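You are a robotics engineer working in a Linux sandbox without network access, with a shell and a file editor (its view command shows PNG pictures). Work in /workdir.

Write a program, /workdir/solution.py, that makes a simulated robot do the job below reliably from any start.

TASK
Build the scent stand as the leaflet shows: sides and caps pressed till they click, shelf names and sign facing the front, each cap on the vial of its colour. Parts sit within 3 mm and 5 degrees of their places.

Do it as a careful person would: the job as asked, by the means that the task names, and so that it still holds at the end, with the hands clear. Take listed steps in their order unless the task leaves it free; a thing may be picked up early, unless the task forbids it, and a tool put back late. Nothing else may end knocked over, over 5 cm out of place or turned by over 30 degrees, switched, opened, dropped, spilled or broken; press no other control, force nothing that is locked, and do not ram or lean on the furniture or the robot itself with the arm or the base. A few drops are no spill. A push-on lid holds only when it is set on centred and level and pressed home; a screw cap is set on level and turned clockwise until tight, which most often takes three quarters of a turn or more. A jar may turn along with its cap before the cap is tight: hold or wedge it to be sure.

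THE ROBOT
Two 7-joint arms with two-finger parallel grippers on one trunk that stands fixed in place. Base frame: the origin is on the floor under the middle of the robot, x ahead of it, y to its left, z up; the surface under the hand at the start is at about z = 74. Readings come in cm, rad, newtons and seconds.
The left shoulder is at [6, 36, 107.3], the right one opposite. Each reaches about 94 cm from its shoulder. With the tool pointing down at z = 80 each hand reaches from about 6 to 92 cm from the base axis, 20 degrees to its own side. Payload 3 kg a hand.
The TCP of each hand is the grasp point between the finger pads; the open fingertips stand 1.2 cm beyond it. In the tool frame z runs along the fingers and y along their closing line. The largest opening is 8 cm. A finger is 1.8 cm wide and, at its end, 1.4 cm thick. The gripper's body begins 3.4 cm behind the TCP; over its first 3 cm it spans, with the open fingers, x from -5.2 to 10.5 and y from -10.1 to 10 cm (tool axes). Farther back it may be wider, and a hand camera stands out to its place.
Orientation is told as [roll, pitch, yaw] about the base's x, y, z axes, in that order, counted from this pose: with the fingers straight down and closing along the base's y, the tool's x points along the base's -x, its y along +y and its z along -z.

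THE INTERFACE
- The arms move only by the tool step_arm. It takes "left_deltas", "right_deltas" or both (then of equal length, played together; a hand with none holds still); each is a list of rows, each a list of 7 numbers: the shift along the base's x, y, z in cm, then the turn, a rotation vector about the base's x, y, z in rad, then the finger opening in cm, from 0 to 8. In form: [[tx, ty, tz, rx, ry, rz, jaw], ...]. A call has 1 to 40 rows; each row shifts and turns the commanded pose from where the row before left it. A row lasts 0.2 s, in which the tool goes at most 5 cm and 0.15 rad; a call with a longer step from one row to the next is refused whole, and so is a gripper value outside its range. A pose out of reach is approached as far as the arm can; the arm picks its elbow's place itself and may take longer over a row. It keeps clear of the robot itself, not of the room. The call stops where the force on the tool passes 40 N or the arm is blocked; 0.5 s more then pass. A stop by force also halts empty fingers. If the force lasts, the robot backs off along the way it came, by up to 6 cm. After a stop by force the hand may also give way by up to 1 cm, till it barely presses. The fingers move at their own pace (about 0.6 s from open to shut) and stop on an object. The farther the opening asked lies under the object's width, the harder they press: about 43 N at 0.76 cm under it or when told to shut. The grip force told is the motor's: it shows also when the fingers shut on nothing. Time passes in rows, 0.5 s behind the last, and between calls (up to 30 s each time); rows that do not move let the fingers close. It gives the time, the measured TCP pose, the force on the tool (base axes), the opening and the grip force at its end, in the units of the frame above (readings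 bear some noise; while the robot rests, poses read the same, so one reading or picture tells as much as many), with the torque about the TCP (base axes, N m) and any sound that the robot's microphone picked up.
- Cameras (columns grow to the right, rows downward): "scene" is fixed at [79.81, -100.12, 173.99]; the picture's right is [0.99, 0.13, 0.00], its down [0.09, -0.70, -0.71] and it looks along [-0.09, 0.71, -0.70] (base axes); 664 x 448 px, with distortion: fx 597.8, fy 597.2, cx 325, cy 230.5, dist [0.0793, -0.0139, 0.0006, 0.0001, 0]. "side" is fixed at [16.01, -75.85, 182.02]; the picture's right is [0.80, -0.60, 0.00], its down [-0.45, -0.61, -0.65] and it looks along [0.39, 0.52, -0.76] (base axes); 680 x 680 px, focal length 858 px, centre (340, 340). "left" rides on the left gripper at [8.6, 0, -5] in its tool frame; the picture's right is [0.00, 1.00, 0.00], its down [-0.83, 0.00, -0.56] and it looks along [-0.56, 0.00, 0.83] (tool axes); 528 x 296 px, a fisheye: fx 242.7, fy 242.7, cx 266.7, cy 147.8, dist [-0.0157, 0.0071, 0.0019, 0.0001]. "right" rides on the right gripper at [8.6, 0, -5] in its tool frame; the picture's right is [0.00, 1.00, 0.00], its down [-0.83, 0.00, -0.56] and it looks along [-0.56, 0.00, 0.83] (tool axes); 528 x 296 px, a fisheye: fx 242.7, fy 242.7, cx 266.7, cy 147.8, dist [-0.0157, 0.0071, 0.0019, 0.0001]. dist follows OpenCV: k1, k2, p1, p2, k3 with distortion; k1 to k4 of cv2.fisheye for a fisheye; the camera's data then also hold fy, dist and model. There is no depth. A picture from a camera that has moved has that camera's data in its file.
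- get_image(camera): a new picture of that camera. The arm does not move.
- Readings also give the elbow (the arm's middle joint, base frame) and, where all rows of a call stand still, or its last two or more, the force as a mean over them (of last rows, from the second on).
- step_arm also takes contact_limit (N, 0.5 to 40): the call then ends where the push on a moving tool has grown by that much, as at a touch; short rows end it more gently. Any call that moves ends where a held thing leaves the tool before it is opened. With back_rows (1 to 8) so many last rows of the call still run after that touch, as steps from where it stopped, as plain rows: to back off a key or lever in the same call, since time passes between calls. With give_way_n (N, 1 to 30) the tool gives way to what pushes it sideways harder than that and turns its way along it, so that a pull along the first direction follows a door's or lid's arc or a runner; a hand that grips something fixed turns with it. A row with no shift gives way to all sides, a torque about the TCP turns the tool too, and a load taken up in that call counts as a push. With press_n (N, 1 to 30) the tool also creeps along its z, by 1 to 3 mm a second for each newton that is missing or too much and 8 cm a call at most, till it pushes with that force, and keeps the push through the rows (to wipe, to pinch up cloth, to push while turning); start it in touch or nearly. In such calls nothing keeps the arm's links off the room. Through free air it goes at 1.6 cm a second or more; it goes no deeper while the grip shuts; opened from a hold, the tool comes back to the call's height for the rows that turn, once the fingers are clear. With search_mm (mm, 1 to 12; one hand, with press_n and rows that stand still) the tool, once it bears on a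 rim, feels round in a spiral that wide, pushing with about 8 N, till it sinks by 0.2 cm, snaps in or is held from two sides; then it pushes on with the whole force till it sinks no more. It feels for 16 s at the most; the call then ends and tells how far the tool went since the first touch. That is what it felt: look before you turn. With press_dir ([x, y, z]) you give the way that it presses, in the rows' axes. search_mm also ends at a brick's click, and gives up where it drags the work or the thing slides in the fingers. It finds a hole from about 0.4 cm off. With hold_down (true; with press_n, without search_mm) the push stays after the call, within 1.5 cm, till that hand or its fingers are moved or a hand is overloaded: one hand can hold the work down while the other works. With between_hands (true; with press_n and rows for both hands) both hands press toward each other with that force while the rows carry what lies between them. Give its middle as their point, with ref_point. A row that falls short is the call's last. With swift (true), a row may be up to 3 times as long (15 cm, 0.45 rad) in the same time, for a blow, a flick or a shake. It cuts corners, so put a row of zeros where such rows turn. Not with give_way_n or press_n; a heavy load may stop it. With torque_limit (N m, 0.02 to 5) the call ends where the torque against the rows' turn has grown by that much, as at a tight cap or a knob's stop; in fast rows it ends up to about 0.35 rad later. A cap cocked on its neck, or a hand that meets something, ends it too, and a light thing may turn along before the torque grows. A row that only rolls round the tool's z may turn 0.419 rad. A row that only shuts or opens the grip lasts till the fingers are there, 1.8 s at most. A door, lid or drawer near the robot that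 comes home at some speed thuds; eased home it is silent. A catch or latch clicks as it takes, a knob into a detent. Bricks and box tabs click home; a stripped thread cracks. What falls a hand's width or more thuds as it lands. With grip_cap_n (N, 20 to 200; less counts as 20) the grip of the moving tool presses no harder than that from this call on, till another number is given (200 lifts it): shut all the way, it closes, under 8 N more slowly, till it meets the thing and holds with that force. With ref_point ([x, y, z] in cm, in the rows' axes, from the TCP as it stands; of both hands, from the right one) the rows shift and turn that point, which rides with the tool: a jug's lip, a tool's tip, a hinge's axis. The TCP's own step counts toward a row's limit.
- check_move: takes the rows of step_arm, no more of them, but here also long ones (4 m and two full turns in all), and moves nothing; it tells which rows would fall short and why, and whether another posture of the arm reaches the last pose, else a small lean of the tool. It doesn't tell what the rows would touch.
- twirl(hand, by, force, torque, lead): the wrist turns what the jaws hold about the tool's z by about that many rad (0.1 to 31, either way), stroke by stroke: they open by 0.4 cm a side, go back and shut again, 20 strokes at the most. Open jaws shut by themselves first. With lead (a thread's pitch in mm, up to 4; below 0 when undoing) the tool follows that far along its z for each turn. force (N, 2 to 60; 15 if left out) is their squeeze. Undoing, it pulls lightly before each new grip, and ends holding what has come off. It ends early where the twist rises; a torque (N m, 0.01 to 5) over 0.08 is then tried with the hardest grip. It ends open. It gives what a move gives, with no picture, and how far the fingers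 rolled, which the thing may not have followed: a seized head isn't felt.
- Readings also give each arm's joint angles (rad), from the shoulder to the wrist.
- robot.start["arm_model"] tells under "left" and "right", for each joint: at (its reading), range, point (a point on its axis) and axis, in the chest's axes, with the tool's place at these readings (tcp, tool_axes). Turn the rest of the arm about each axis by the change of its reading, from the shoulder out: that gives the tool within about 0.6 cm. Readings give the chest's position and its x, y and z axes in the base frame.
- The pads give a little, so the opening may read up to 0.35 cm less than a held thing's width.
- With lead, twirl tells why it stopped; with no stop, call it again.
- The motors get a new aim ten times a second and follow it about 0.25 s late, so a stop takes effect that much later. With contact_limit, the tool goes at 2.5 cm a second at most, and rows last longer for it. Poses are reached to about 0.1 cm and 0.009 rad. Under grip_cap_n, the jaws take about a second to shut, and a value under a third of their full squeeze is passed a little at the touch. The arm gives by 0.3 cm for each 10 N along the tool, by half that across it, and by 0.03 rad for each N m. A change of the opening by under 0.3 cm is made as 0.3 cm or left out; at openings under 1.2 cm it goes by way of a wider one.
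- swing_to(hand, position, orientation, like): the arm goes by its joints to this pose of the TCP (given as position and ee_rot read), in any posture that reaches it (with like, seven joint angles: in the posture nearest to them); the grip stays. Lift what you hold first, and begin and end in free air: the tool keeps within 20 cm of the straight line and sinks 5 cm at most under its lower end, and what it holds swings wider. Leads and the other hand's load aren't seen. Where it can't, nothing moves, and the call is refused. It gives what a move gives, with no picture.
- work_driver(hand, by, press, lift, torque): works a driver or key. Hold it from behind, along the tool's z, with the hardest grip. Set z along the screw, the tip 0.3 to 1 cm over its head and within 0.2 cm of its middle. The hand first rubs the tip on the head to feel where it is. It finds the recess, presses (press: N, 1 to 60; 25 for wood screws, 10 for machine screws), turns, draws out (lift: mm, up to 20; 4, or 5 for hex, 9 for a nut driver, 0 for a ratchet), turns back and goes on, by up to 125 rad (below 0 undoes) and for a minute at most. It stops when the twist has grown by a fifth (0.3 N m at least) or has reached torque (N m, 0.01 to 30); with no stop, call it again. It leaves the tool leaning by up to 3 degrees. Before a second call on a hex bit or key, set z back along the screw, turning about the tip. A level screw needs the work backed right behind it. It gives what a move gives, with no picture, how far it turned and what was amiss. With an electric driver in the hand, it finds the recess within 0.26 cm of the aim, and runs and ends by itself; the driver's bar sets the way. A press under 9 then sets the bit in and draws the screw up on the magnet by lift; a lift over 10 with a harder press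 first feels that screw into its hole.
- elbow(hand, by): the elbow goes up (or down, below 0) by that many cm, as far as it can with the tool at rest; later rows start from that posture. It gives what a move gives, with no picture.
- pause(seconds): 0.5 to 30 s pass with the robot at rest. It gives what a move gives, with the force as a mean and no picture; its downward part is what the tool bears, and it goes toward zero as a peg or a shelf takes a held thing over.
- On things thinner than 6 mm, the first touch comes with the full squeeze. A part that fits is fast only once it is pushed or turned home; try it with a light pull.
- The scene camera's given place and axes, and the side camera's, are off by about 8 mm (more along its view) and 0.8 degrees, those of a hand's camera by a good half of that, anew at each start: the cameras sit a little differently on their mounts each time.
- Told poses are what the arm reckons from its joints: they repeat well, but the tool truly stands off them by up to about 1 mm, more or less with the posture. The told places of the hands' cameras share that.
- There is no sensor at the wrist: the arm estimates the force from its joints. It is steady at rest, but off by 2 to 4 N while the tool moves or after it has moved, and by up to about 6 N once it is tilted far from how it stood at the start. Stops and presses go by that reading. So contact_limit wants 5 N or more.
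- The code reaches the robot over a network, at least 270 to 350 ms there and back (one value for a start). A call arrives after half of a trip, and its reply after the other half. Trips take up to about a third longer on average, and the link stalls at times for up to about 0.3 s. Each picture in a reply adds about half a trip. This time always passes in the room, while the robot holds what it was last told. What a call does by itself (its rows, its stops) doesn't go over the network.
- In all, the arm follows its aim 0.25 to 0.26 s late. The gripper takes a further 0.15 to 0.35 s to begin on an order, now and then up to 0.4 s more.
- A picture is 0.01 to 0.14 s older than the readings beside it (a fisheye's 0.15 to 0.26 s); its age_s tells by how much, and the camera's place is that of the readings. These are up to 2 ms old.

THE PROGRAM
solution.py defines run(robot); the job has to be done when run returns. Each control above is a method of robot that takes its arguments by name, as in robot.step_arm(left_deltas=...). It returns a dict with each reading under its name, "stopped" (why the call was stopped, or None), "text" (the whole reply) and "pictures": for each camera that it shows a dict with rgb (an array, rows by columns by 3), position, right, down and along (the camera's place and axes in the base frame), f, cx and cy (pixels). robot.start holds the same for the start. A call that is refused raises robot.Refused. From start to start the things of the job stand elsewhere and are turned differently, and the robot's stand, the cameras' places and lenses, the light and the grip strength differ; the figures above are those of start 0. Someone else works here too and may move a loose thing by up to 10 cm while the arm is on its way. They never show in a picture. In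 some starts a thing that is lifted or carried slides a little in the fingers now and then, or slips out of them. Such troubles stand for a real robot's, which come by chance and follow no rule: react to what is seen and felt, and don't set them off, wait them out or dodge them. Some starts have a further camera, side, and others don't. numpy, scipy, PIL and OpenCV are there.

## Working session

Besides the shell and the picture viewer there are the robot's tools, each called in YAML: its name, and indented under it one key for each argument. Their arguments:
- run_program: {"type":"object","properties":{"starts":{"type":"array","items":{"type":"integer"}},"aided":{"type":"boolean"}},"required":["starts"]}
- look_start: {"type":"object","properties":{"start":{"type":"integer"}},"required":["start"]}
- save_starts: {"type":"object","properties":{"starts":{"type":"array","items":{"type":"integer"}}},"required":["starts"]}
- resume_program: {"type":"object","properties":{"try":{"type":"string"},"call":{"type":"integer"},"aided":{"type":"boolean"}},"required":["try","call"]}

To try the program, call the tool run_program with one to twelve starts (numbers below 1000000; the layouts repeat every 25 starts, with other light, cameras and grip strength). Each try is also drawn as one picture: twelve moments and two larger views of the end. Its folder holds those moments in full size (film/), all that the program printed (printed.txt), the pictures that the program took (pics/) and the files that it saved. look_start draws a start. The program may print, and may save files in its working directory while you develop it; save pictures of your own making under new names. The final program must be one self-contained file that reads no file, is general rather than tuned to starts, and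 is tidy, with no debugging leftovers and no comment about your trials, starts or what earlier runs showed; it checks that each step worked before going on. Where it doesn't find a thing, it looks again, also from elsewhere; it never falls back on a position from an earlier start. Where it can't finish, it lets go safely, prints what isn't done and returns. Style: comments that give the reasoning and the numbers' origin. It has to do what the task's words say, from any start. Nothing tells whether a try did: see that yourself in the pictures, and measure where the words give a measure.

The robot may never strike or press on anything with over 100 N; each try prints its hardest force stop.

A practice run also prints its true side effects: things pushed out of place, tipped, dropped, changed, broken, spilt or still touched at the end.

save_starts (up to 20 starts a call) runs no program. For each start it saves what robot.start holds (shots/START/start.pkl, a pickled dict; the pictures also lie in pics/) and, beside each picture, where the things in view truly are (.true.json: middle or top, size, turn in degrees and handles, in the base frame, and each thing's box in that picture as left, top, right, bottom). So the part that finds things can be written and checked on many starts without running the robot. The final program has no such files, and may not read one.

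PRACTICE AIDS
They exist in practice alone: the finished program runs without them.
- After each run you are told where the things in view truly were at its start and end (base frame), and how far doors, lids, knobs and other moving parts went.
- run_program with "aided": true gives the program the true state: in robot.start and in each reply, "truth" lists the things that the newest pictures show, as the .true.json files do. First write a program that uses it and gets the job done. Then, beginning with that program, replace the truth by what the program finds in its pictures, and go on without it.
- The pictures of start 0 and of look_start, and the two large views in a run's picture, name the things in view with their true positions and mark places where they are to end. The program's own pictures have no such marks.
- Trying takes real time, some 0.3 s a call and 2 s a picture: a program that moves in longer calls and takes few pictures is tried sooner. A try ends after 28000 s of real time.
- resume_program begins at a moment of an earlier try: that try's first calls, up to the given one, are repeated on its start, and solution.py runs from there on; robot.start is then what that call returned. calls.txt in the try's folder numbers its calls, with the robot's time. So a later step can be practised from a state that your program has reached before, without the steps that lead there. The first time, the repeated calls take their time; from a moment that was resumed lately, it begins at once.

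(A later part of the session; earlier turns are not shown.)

View /workdir/v/ends.png

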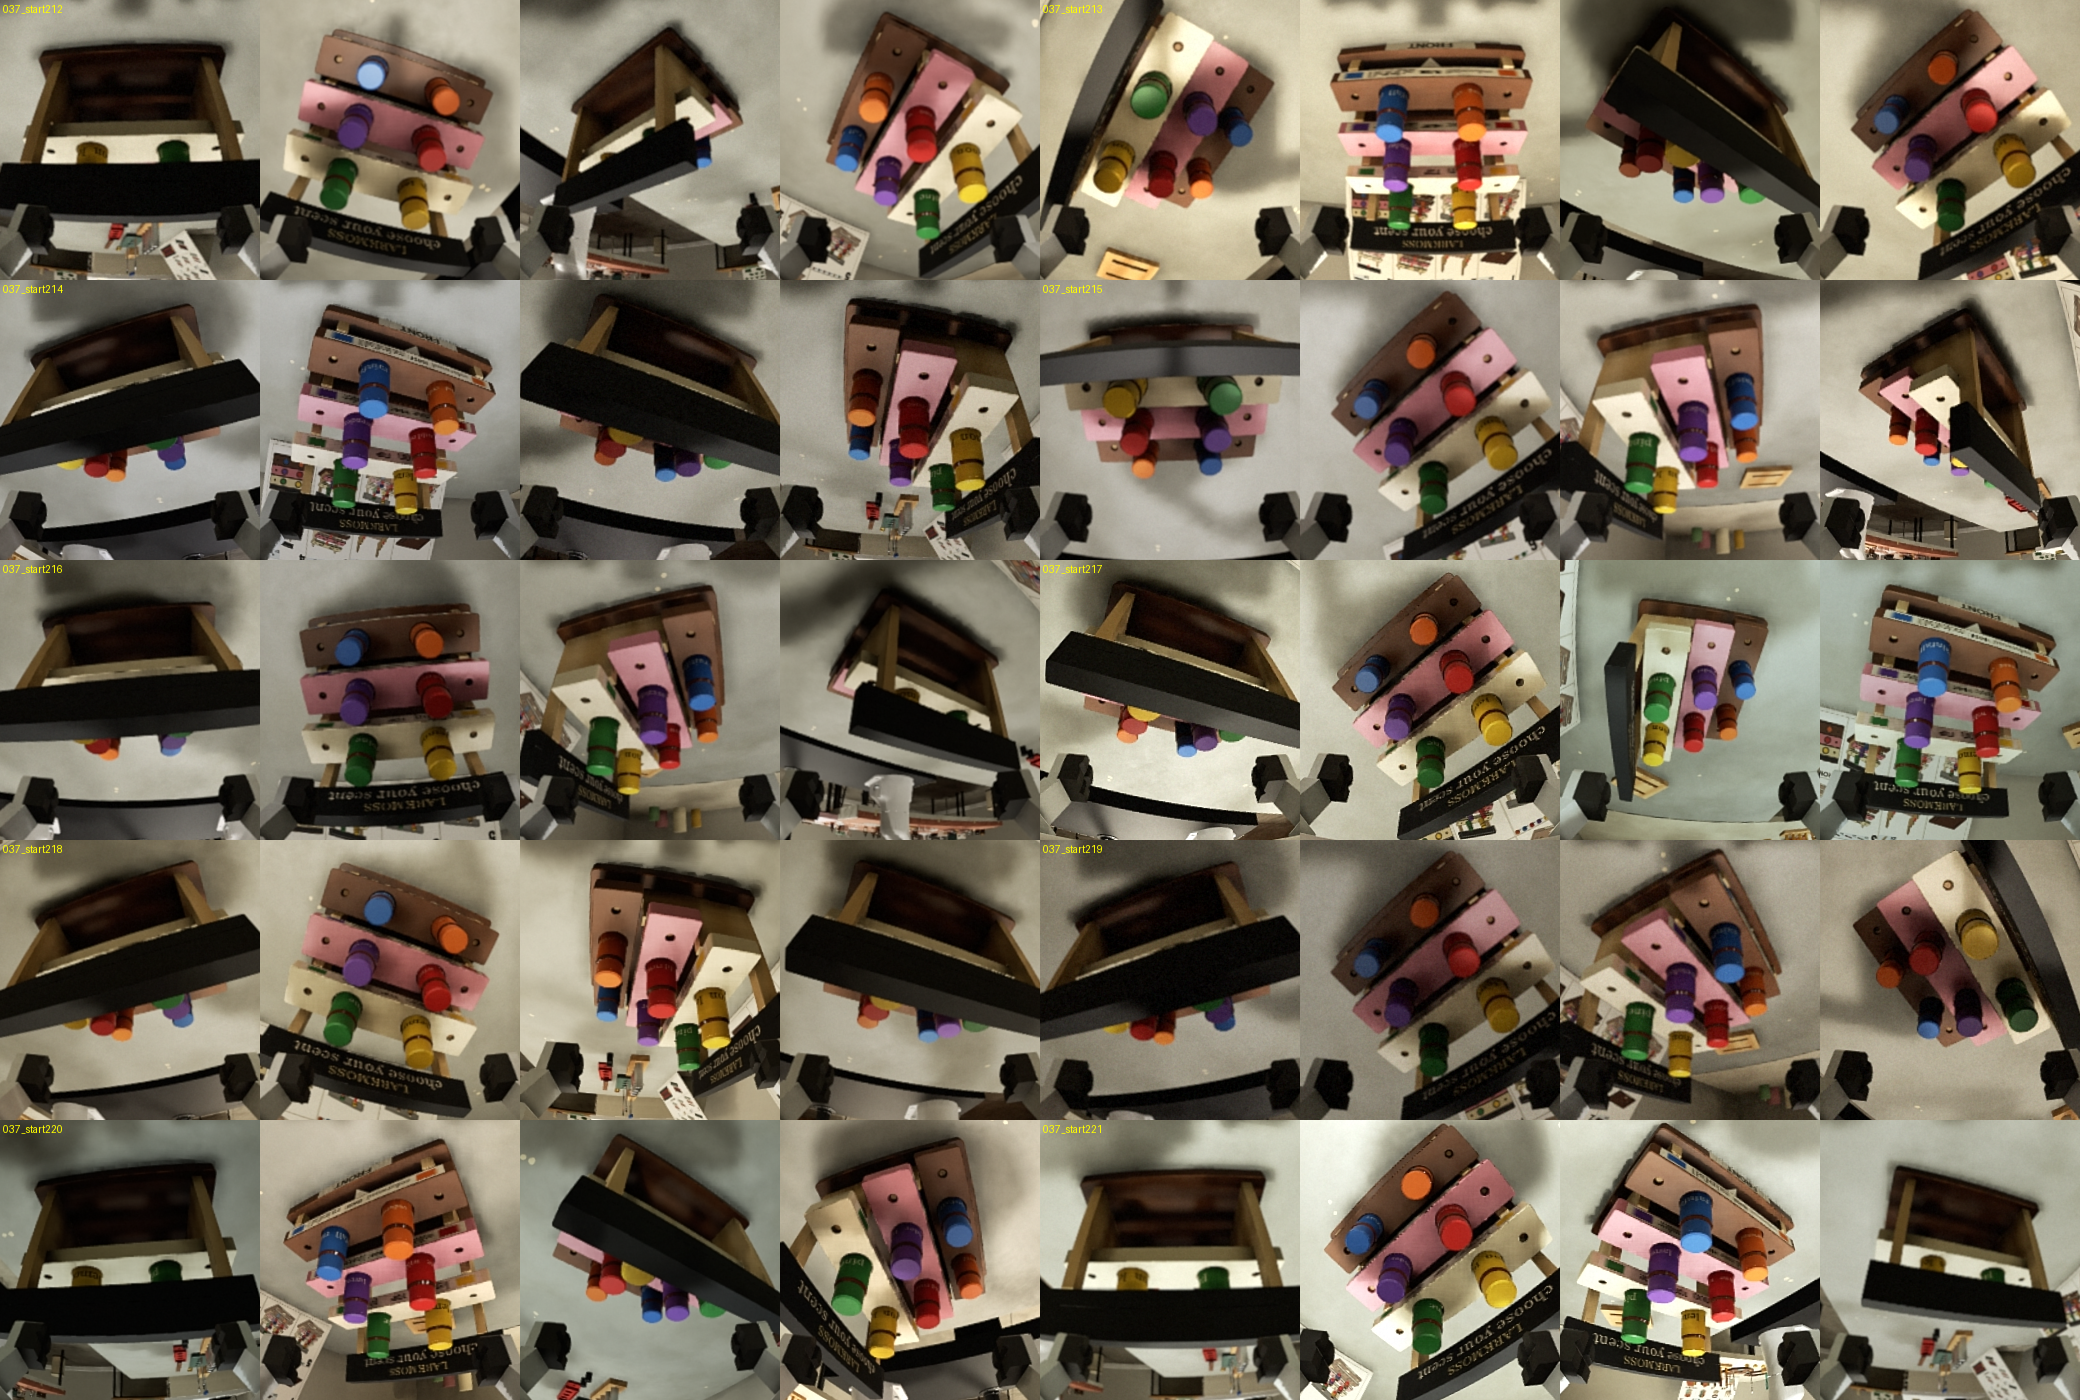

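```bash
cd /workdir && cat src/10_geometry.py src/25_gripper.py
```

```text
"""Build the scent stand: two sides into the board, three shelves and the sign onto their pegs, six vials
into their pockets, and each cap onto the vial of its colour.

The parts' shapes are known, their places are not.  The hand cameras survey the table; each part is found by
its colour and its edges, and its pose is fitted to the pictures.  For each part a planner picks a hand and a
grip that keep clear of everything, both where the part lies and where it belongs; where there is none, the
part goes by way of the open table or the other hand.  Each step is checked by sight, by the fingers' opening,
by force or by the click.  After trouble the hands are emptied, the place is looked over again, and the step
is planned anew.

Lengths are in cm and forces in N.  Headings, leans, tilts and yaws are in degrees, other angles in rad.
"""

import copy
import itertools
from collections import Counter, namedtuple
from contextlib import suppress
from functools import cache, cached_property

import cv2
import numpy as np
from scipy import ndimage
from scipy.spatial import cKDTree
from scipy.spatial.transform import Rotation

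# ---------------------------------------------------------------------------
# Poses: 4 x 4 matrices, lengths in cm
# ---------------------------------------------------------------------------

UP = np.array([0.0, 0.0, 1.0])
TABLE = 74.0  # height of the table top, as the robot's description gives it
FINGERS_DOWN = np.diag([-1.0, 1.0, -1.0])  # tool axes at roll = pitch = yaw = 0


def pose(place=(0, 0, 0), axes=np.eye(3)):
    matrix = np.eye(4)
    matrix[:3, :3], matrix[:3, 3] = axes, place
    return matrix


def inverse(matrix):
    return pose(-matrix[:3, 3] @ matrix[:3, :3], matrix[:3, :3].T)


def apply(matrix, points):
    return np.asarray(points) @ matrix[:3, :3].T + matrix[:3, 3]


def shifted(matrix, by):
    return pose(matrix[:3, 3] + by, matrix[:3, :3])


def backed(tool, by):
    """A tool's pose, drawn back along its fingers."""
    return shifted(tool, -by * tool[:3, 2])


def turn(vector):
    """Rotation matrix of a rotation vector (rad)."""
    return cv2.Rodrigues(np.asarray(vector, float))[0]


def turn_between(start, end):
    """Rotation vector, in the base's axes, that takes one pose's axes to another's."""
    return Rotation.from_matrix(end[:3, :3] @ start[:3, :3].T).as_rotvec()


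def about(axis, degrees):
    return turn(np.eye(3)['xyz'.index(axis)] * np.radians(degrees))


def heading_of(vector):
    return np.degrees(np.arctan2(vector[1], vector[0]))


def swing_between(start, end):
    """Rotation vector of the least turn that takes one direction to another."""
    axis = np.cross(start, end)
    return unit(axis) * np.arctan2(np.linalg.norm(axis), start @ end)


def tilt_of(directions):
    """Degrees from straight up."""
    return np.degrees(np.arccos(np.clip(directions[..., 2], -1, 1)))


def carried(frames, points):
    """Points given in a frame, for each of an array of frames."""
    return np.float32(points) @ np.float32(frames[:, :3, :3]).transpose(0, 2, 1) + np.float32(frames[:, None, :3, 3])


def unit(vectors):
    return vectors / (np.linalg.norm(vectors, axis=-1, keepdims=True) + 1e-12)


def tool_axes(heading, lean=0.0):
    """Tool axes whose camera looks toward `heading`, the fingers leaning that way by `lean`.

    The fingers always close level.  A positive lean lowers the hand camera, a negative one raises it.
    """
    return about('z', heading) @ about('y', -lean) @ FINGERS_DOWN


def best_of(options):
    """Of pairs of a merit and something, the best; (0, None) if there is none."""
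    return max(options, key=lambda option: option[0], default=(0, None))


def in_batches(function, items, size, *arguments):
    """A function of an array, worked out for some items at a time to spare memory."""
    return np.concatenate([function(batch, *arguments) for batch in np.split(items, range(size, len(items), size))])


def spaced(low, high, step):
    """Evenly spaced numbers from low to high, ends included, at most `step` apart."""
    return np.linspace(low, high, max(2, int(np.ceil((high - low) / step - 1e-9)) + 1))


def lattice(low, high, step):
    """Evenly spaced points that fill a box; it may be flat."""
    return np.array(list(itertools.product(*(spaced(a, b, step) if b > a else [a] for a, b in zip(low, high)))))


def box_distance(points, low, high):
    """Signed distance of points from a box that lies along the axes."""
    excess = np.maximum(np.asarray(low) - points, points - np.asarray(high))
    return np.linalg.norm(np.maximum(excess, 0), axis=-1) + np.minimum(excess.max(axis=-1), 0)


# ---------------------------------------------------------------------------
# The gripper's shape (from the robot's description and its own pictures), and how it can hold each part
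# ---------------------------------------------------------------------------

FINGERTIP = 1.2  # beyond the TCP


def finger_boxes(opening):
    """Both fingers, in the tool frame: the slim end, then the shank that thickens outward."""
    inner = opening / 2
    pieces = ((0.9, 1.4, -0.6, FINGERTIP), (1.0, 2.0, -1.5, -0.6), (1.1, 2.6, -3.4, -1.5))
    return [((-half_width, y, back), (half_width, y + thickness, front))
            for half_width, thickness, back, front in pieces for y in (inner, -inner - thickness)]


BODY_BOXES = (((-2.2, -10.3, -6.0), (2.2, 10.3, -3.4)),    # the body widens toward the wrist
              ((-3.2, -10.3, -11.0), (3.2, 10.3, -6.0)),
              ((-5.4, -2.0, -8.6), (0, 2.0, -4.6)),        # the box on its back
              ((7.4, -1.5, -8.5), (11.4, 1.5, -4.9)),      # the camera
              ((0, -1.5, -10.5), (10.5, 1.5, -7.0)),       # the camera's stalk
              ((-4.6, -4.6, -24.0), (4.6, 4.6, -11.0)))    # flange and last link
# In the forearm's frame: the wrist's housing, the cheek that passes it on one side, and the forearm proper.
FOREARM_BOXES = (((-5, -5, -5), (5, 3, 5)), ((-22, 3, -5), (5, 13, 5)), ((-36, -5.5, -5.5), (-18, 5.5, 5.5)))


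def surface(boxes, step):
    """Points on the faces of boxes."""
    grids = [lattice(low, high, step) for low, high in boxes]
    return np.vstack([grid[box_distance(grid, *box) > -1e-6] for grid, box in zip(grids, boxes)])


@cache
def finger_points(opening):
    return surface(finger_boxes(opening), 0.7)


BODY_POINTS = np.vstack([surface(BODY_BOXES[:-1], 1.1), surface(BODY_BOXES[-1:], 2.5)])
FOREARM_POINTS = surface(FOREARM_BOXES, 2.5)

# The tool's pose in the part's frame; the opening to come in with; the part's width there; and
# how good a grip it is, 0 being the best.
Grip = namedtuple('Grip', 'tool opening width flaw')
PLAY = 1.3  # the fingers come in opened this much wider than the part

# Where a part can be held: a point between the pads, the part's axis along which they close, its width there,
# how far beyond the TCP that point may lie (the fingertips must stay off the table), and the flaw.
SITES = {
    # Best is the third step: it is over the tenon, so a press does not tip the side, and near the middle of its weight.
    # The second step and the post leave the arm more freedom.  A fallen side is taken by an edge or a corner.
    'side': [((0, 2.7, 6.8), 'x', 1.2, (0,), 0),
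             ((0, -2.4, 3.8), 'x', 1.2, (0,), 0.45),
             ((0, 7.8, 12.4), 'x', 1.2, (0,), 0.7),
             ((0, -2.4, 1.925), 'z', 5.85, (0.8, 1.1), 0.8),
             ((0, 7.8, 10.5), 'y', 1.8, (0.8, 1.1), 0.9),
             ((0, -7.6, 0.925), 'z', 1.85, (0.8, 1.1), 1.2),
             *(((0, y, 0.9), 'x', 1.2, (0,), 1.0) for y in (-7.5, 0, 7.5))],
    # Off its middle, a plank's weight twists it in the pads.  One that stands on edge is taken by its faces.
    'shelf': [*(((x, 0, 0.9), 'y', 4.8, (0.55, 0.75, 0.95, 1.15), (x / 7) ** 2) for x in (-6.8, -3.4, 0, 3.4, 6.8)),
              *(((x, 0, 0.9), 'z', 1.8, (0, 1.7), (x / 7) ** 2) for x in (-6.8, 0, 6.8))],
    # By its faces, upright or upside down; or, fallen flat, by its edges.
    'sign': [*(((x, 0, z), 'y', 1.8, (0,), 0.15 * (z - 2.4) + (x / 7) ** 2)
               for x in (-6, -3, 0, 3, 6) for z in (2.4, 3.0, 3.6)),
             *(((x, 0, 0.7), 'y', 1.8, (0,), 0.8 + (x / 7) ** 2) for x in (-6, 0, 6)),
             *(((x, 0, 2.1), 'z', 4.2, (0.55, 0.85), (x / 7) ** 2) for x in (-6, -3, 0, 3, 6))],
    # Round parts are held across; one that has fallen over may also be taken by its ends.
    'vial': [*(((0, 0, z), 'y', 3.0, (back,), 0.15 * abs(z - 3) + 0.4 * (z < 2))
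               for z, back in ((3, 0.2), (3.3, 0.3), (3.5, 0.5), (1.2, 0.2))),
             ((0, 0, VIAL_HEIGHT / 2), 'z', VIAL_HEIGHT, (0.2,), 1.0)],
    'cap': [((0, 0, 0.9), 'y', 2.7, (0.5, 0.65, 0.8, 0.95), 0),
            ((0, 0, 0.9), 'z', CAP_HEIGHT, (0.2,), 1.0),
            *(((0, 0, z), 'y', 2.7, (0.95,), 0.5) for z in (0.45, 1.35))]}
CLOSING_ALONG = {'x': tool_axes(90), 'y': tool_axes(0), 'z': about('x', 90) @ tool_axes(0)}


@cache
def plain_grips(shape):
    """Grips at the SITES from all round, but for those in which the gripper would run into the part."""
    grips = []
    for point, axis, width, backs, flaw in SITES[shape.kind]:
        rolls = (0, 180) if shape.boxes or axis == 'z' else (0,)  # across a round part, its own spin gives the other
        for back, lean, roll in itertools.product(backs, range(-180, 180, 5), rolls):
            axes = CLOSING_ALONG[axis] @ about('y', lean) @ about('z', roll)
            grip = Grip(pose(point - back * axes[:, 2], axes), width + PLAY, width, flaw + 0.5 * (back - backs[0]))
            gripper = np.vstack([finger_points(grip.opening), BODY_POINTS[::3]])
            if shape.distance(apply(grip.tool, gripper)).min() > 0.25:
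                grips.append(grip)
    return grips


def pocket_grips(shape, leans, ends):
    """A shelf can be pinched from pocket to pocket, which needs no room beside it and lets the tool lean out
    to a far one; or, less firmly, from a pocket to one of its `ends`."""
    wall = np.sqrt(POCKET_RADIUS ** 2 - 0.9 ** 2)  # where a finger's two corners meet a pocket's wall
    inner, outer, end = POCKET_X - wall, POCKET_X + wall, shape.high[0]
    pinches = [(0, 2 * inner, 0.3)] + [(sign * (outer + end) / 2, end - outer, 1.2) for sign in ends]
    grips = []
    for (x, width, flaw), heading, lean in itertools.product(pinches, (90, -90), leans):
        axes = tool_axes(heading, lean)
        corner = np.array([x, 0, PLANK - POCKET_DEPTH + 0.15])  # the fingers' lowest corner just clears the floor
        tcp = corner + (0.9 * abs(axes[2, 0]) - 0.45 * axes[2, 2]) * UP - (FINGERTIP - 0.45) * axes[:, 2]
        grips.append(Grip(pose(tcp, axes), width + 1.2, width, flaw + (lean / 35) ** 2))
    return grips


def grips_for(thing):
    """Leaning by over 20 degrees, a finger has only one corner in a pocket: a squeeze would drive it up the wall."""
    pockets = thing.kind == 'shelf' and tilt_of(thing.pose[:3, 2]) < 40  # it may lean on something
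    return plain_grips(thing.shape) + (pocket_grips(thing.shape, range(-20, 21, 4), (-1, 1)) if pockets else [])


def touches(frame, point, headings, leans):
    """Ways to put the shut fingertips on a point of a part; they are laid out in `frame`, which has z up."""
    return [Grip(frame @ pose(point - FINGERTIP * axes[:, 2], axes), 0, 0, 0)
            for axes in itertools.starmap(tool_axes, itertools.product(headings, leans))]


def pushes_for(thing):
    """Shut fingertips on a cap's top, or on the peg that stands over the middle of a side's tenon."""
    point = np.array([0, PEG_YS[1], STEP_TOPS[1] + PEG]) if thing.kind == 'side' else CAP_HEIGHT * UP
    return touches(pose(), point, range(0, 360, 90), range(-20, 21, 5))


def drags_for(thing):
    """Ways to slide a part over the table.  Without a squeeze, one corner of each finger in a shelf's pockets
    is enough; anything else follows the fingertips that bear on it, as they have more friction than the table."""
    if thing.kind == 'shelf' and thing.upright:
        return pocket_grips(thing.shape, range(-40, 41, 4), ())
    skin = apply(thing.pose, thing.shape.skin)
    middle = skin.mean(axis=0)
    under = np.linalg.norm((skin - middle)[:, :2], axis=1) < 1.6  # the fingertips span 3.2 cm
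    top = skin[under, 2].max(initial=middle[2])
    return touches(inverse(thing.pose), np.r_[middle[:2], top + 0.5], range(0, 360, 15), range(-20, 21, 10))
```

```bash
cd /workdir && cat src/50_arm.py
```

```text
# ---------------------------------------------------------------------------
# The arms
# ---------------------------------------------------------------------------

class Trouble(Exception):
    """A step did not work; the message says how."""


class Link:
    """The robot, with its latest readings."""

    def __init__(self, robot):
        self.robot = robot
        self.readings = robot.start
        self.clicks = 0  # how many replies have told of one

    def call(self, control, **arguments):
        try:
            self.readings = getattr(self.robot, control)(**arguments)
        except self.robot.Refused as refusal:
            raise Trouble(f'the robot refused a move ({refusal})')
        self.clicks += any(line.startswith('heard') and 'snap' in line for line in self.readings['text'].splitlines())
        return self.readings


# The distance from shoulder to wrist (cm); the tool's roll on the last joint (rad); how far the tool is bent
# under the forearm (0 to 1); and the forearm's frame: at the wrist, x along it, y along the wrist's hinge.
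Posture = namedtuple('Posture', 'span roll crook forearm')


class Arm:
    """One arm: what it can reach, and straight moves of its tool."""

    ROW_SHIFT, ROW_TURN = 4.5, 0.14  # per row; the robot allows 5 cm and 0.15 rad
    ROWS = 40                        # per call
    STRAY, SWAY = 1.1, 0.25          # rad; how far aside the elbow may get on a long way, and once it was lifted
    TOUCH = 7.0                      # N; the force estimate is off by up to 4 N while the arm moves

    def __init__(self, link, side):
        self.link, self.side = link, side
        self.sign = 1 if side == 'left' else -1
        # High above the table and beyond the other hand's reach.  Nearer the trunk the upper arm would lean
        # back, and coming forward from there the shoulder may wind up against its stop.
        self.parking = pose((58, 68 * self.sign, 112), tool_axes(0))
        self.aim, self.jaw = self.pose, 8.0  # as last commanded
        self.load = self.hold = self.grip = None  # what the hand holds, its pose in the tool frame, and the Grip
        self.strained = False                # whether a push has left the commanded pose off the tool's
        start = link.robot.start
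        picture = start['pictures'][side]
        axes = Rotation.from_matrix(np.c_[picture['right'], picture['down'], picture['along']]).as_matrix()
        self.told_mount = inverse(self.pose) @ pose(picture['position'], axes)
        self.sight = unit(self.told_mount[:3, 2] - 0.1 * self.told_mount[:3, 1])  # a little away from the fingers
        self.mount = np.eye(4)  # where the camera truly sits, seen from its told place
        model = start['arm_model'][side]
        points, axes = np.array(model['point']), np.array(model['axis'])
        self.usual_joints = model['at']
        self.shoulder = points[0] + start['chest position']
        self.upper = np.linalg.norm(points[3] - points[0])
        self.fore = np.linalg.norm(points[4] - points[3])
        # The forearm's roll axis passes the elbow at an angle.
        self.fore_skew = np.arccos(abs(unit(points[4] - points[3]) @ axes[4]))
        told = np.array(model['tool_axes'])
        hand = told @ (np.array(model['tcp']) - points[4])  # from the wrist to the TCP, in tool axes
        self.hand_length, self.hand_offset = hand[2], np.hypot(*hand[:2])
        # The roll is the angle, about the tool's z, from the wrist's offset to the tool's -x.
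        roll = np.arctan2(hand[1], -hand[0])
        sense = np.sign(axes[6] @ told[2])
        self.roll_range = np.sort(roll + sense * (np.array(model['range'][6]) - model['at'][6]))

    def reading(self, name):
        return self.link.readings[f'{self.side}_{name}']

    @property
    def pose(self):
        axes = Rotation.from_euler('xyz', self.reading('ee_rot')).as_matrix() @ FINGERS_DOWN
        return pose(self.reading('position'), axes)

    def miss(self):
        """The shift and the turn from the commanded pose to the tool's."""
        return self.pose[:3, 3] - self.aim[:3, 3], turn_between(self.aim, self.pose)

    def posture(self, poses, swivel=0.0):
        """The posture for each of an array of tool poses, with the elbow up, or swung aside by `swivel` (rad)."""
        x, y, z, tcp = (poses[..., :3, k] for k in range(4))
        along, crooks = unit(tcp - self.shoulder) - 0.3 * UP, []
        for _ in range(6):  # the wrist's place and the forearm's direction depend on each other
            offset = unit(along - z * (along * z).sum(axis=-1, keepdims=True))
            wrist = tcp - self.hand_length * z - self.hand_offset * offset
            span = np.linalg.norm(wrist - self.shoulder, axis=-1, keepdims=True)
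            outward = (wrist - self.shoulder) / span
            upward = unit(UP - outward * outward[..., 2:])
            upward = upward * np.cos(swivel) + np.cross(upward, outward) * np.sin(swivel)
            droop = np.arccos(np.clip((span ** 2 + self.fore ** 2 - self.upper ** 2) / (2 * span * self.fore), -1, 1))
            along = outward * np.cos(droop + self.fore_skew) - upward * np.sin(droop + self.fore_skew)
            beside = np.cross(upward, outward)
            crooks.append((z * np.cross(beside, along)).sum(axis=-1) + 0.4 * np.abs((z * beside).sum(axis=-1)))
        crook = np.minimum(*crooks[-2:])  # near a straight wrist the two never settle, but flip to and fro
        roll = np.arctan2((offset * y).sum(axis=-1), -(offset * x).sum(axis=-1))
        middle = self.roll_range.mean()
        roll = middle + (roll - middle + np.pi) % (2 * np.pi) - np.pi
        hinge, forearm = unit(np.cross(along, z)), poses.copy()
        forearm[..., :3, :] = np.stack([along, hinge, np.cross(along, hinge), wrist], axis=-1)
        return Posture(span[..., 0], roll, crook, forearm)

    def forearm_points(self, poses, swivel):
        """Points of the forearm for each of an array of tool poses, with the elbow up and to either side."""
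        forearms = [self.posture(poses, aside).forearm for aside in (-swivel, 0, swivel)]
        return np.hstack([carried(forearm, FOREARM_POINTS) for forearm in forearms])

    def ease(self, poses):
        """How well each tool pose is within the arm's range: below 0 it is not, from 1 on with ease."""
        posture = self.posture(poses)
        to_stop = np.minimum(posture.roll - self.roll_range[0], self.roll_range[1] - posture.roll)
        to_other = np.min([np.linalg.norm((own - other * np.array([1, -1, 1]))[..., :2], axis=-1)
                           for own in (poses[..., :3, 3], posture.forearm[..., :3, 3])
                           for other in (self.shoulder, self.parking[:3, 3])], axis=0)
        spare = self.upper + self.fore - posture.span
        return np.min([(spare - 0.6) / 3,                     # a stretched arm is neither accurate nor fast
                       (posture.span - 27) / 8,               # nor can it fold up further
                       (to_stop - 0.1) / 0.3,                 # the last joint keeps off its stops
                       (to_other - 27) / 3,                   # two half grippers, and the robot's own margin
                       (posture.crook - 0.2) / 0.2], axis=0)  # a wrist that gets straight flips over

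    def way(self, start, end):
        """Poses along the straight way between two, as a function of the fraction gone, and the turn on it.

        The tool rolls the way round that keeps the last joint off its stops.
        """
        swing = swing_between(start[:3, 2], end[:3, 2])
        rest = (turn(swing) @ start[:3, :3]).T @ end[:3, :3]
        spin = np.arctan2(rest[1, 0], rest[0, 0])

        def at(fraction):
            axes = turn(swing * fraction) @ start[:3, :3] @ turn(UP * spin * fraction)
            return pose(start[:3, 3] + fraction * (end[:3, 3] - start[:3, 3]), axes)

        rolls = self.posture(np.array([at(fraction) for fraction in np.linspace(0, 1, 9)])).roll
        spin += rolls[-1] - np.unwrap(rolls)[-1]
        return at, np.hypot(np.linalg.norm(swing), spin)

    def rows_to(self, waypoints, pace):
        """Rows that take the commanded pose through the waypoints, easing in and out."""
        legs, start = [], self.aim
        for end in waypoints:
            at, angle = self.way(start, end)
            length = np.linalg.norm(end[:3, 3] - start[:3, 3])
            if length > 0.02 or angle > 0.001:
                legs.append((at, max(length / (pace * self.ROW_SHIFT), angle / self.ROW_TURN)))
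                start = end
        poses = [self.aim]
        for at, length in legs:
            count = int(np.ceil(length)) + (length > 2)
            weights = np.ones(count)
            if length > 2:
                weights[[0, -1]] = 0.5
            poses += [at(fraction) for fraction in np.cumsum(weights) / weights.sum()]
        return [[*(end[:3, 3] - start[:3, 3]), *turn_between(start, end), self.jaw]
                for start, end in zip(poses, poses[1:])], poses[1:]

    def step(self, rows, **options):
        rows = [[float(value) for value in row] for row in rows]
        reply = self.link.call('step_arm', **{self.side + '_deltas': rows}, **options)
        if reply['stopped']:
            self.aim = self.pose
        return reply

    def go(self, *waypoints, pace=1.0, **options):
        """Move through the waypoints; return why the robot stopped short, or None."""
        rows, poses = self.rows_to(waypoints, pace)
        for first in range(0, len(rows), self.ROWS):
            stopped = self.step(rows[first:first + self.ROWS], **options)['stopped']
            if stopped:
                return stopped
            self.aim = poses[min(first + self.ROWS, len(rows)) - 1]
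            # Out of reach is no stop to the robot.  A light touch bends the arm by less than this.
            shift, swing = self.miss()
            if np.linalg.norm(shift) > 0.8 or np.linalg.norm(swing) > 0.07:
                self.aim, self.strained = self.pose, True
                return 'fell short'
        return None

    def feel(self, goal):
        """Move till the tool touches something.  At 1.3 cm/s the jolt of a hard touch stays well under 40 N."""
        self.go(goal, pace=0.06, contact_limit=self.TOUCH)

    def take_bearings(self):
        """In free air the tool is where it was told to be, so its reading corrects what the rows have summed up.

        A single reading is off by the 0.1 cm and 0.009 rad to which poses are reached: it counts by half.
        """
        shift, swing = self.miss()
        share = 0.5 if np.linalg.norm(shift) < 0.2 and np.linalg.norm(swing) < 0.015 else 1
        self.aim = pose(self.aim[:3, 3] + share * shift, turn(share * swing) @ self.aim[:3, :3])

    def check_load(self, stopped=False):
        """Fingers that shut further than the pads give have lost their load, or caught it where it is thinner."""
        if stopped:  # they may not have had the time yet
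            self.set_jaw(0)
        if self.reading('opening') < self.grip.width - 0.8:
            thing, self.grip = self.load, self.grip._replace(width=self.set_jaw(0))
            if self.grip.width > 0.4:
                raise Trouble(f'the {thing.name} has shifted in the fingers')
            self.load = None
            raise Trouble(f'the {thing.name} slipped out of the fingers')

    def set_jaw(self, *openings):
        """Bring the fingers to each opening in turn, and give the one that they come to."""
        self.jaw = openings[-1]
        self.step([[0] * 6 + [opening] for opening in openings])
        return self.reading('opening')

    def press(self, force, rows, shift=np.zeros(3), **options):
        """Push straight down with a force (N) for some rows, in which the tool may shift."""
        self.strained = True
        self.step([[*(shift / rows), 0, 0, 0, self.jaw]] * rows, press_n=force, press_dir=[0, 0, -1], **options)

    def swing(self, goal, like):
        """Go by the joints, in the posture nearest to the joint angles `like`."""
        angles = Rotation.from_matrix(goal[:3, :3] @ FINGERS_DOWN).as_euler('xyz')
        stopped = self.link.call('swing_to', hand=self.side, position=goal[:3, 3].tolist(),
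                                 orientation=angles.tolist(), like=list(like))['stopped']
        self.aim, self.strained = self.pose if stopped else goal, False

    def relax(self):
        """A push leaves the commanded pose up to 2 cm beyond the tool's: command the pose that it has."""
        if self.strained:
            self.swing(shifted(self.pose, 0.1 * UP), self.reading('joint angles'))

    def lift_elbow(self):
        """Rows leave the elbow wherever the joints have least to do, but the plans count on it being up."""
        beside = unit(np.cross(UP, self.posture(self.aim).forearm[:3, 3] - self.shoulder))
        if abs((self.reading('elbow') - self.shoulder) @ beside) > 5:  # cm; at a usual span, this is the SWAY
            with suppress(Trouble):
                self.link.call('elbow', hand=self.side, by=self.upper)

    def way_out(self, tool):
        """Poses that draw the tool away from the other hand: back, and then off to its own side."""
        return np.array([shifted(backed(tool, 10), (0, self.sign * aside, 0)) for aside in (0, 5, 10, 15, 20)])

    def looking(self, eye, heading, lean):
        """The tool pose that puts the hand camera at `eye`."""
        axes = tool_axes(heading, lean)
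        return pose(eye - axes @ self.told_mount[:3, 3], axes)
```

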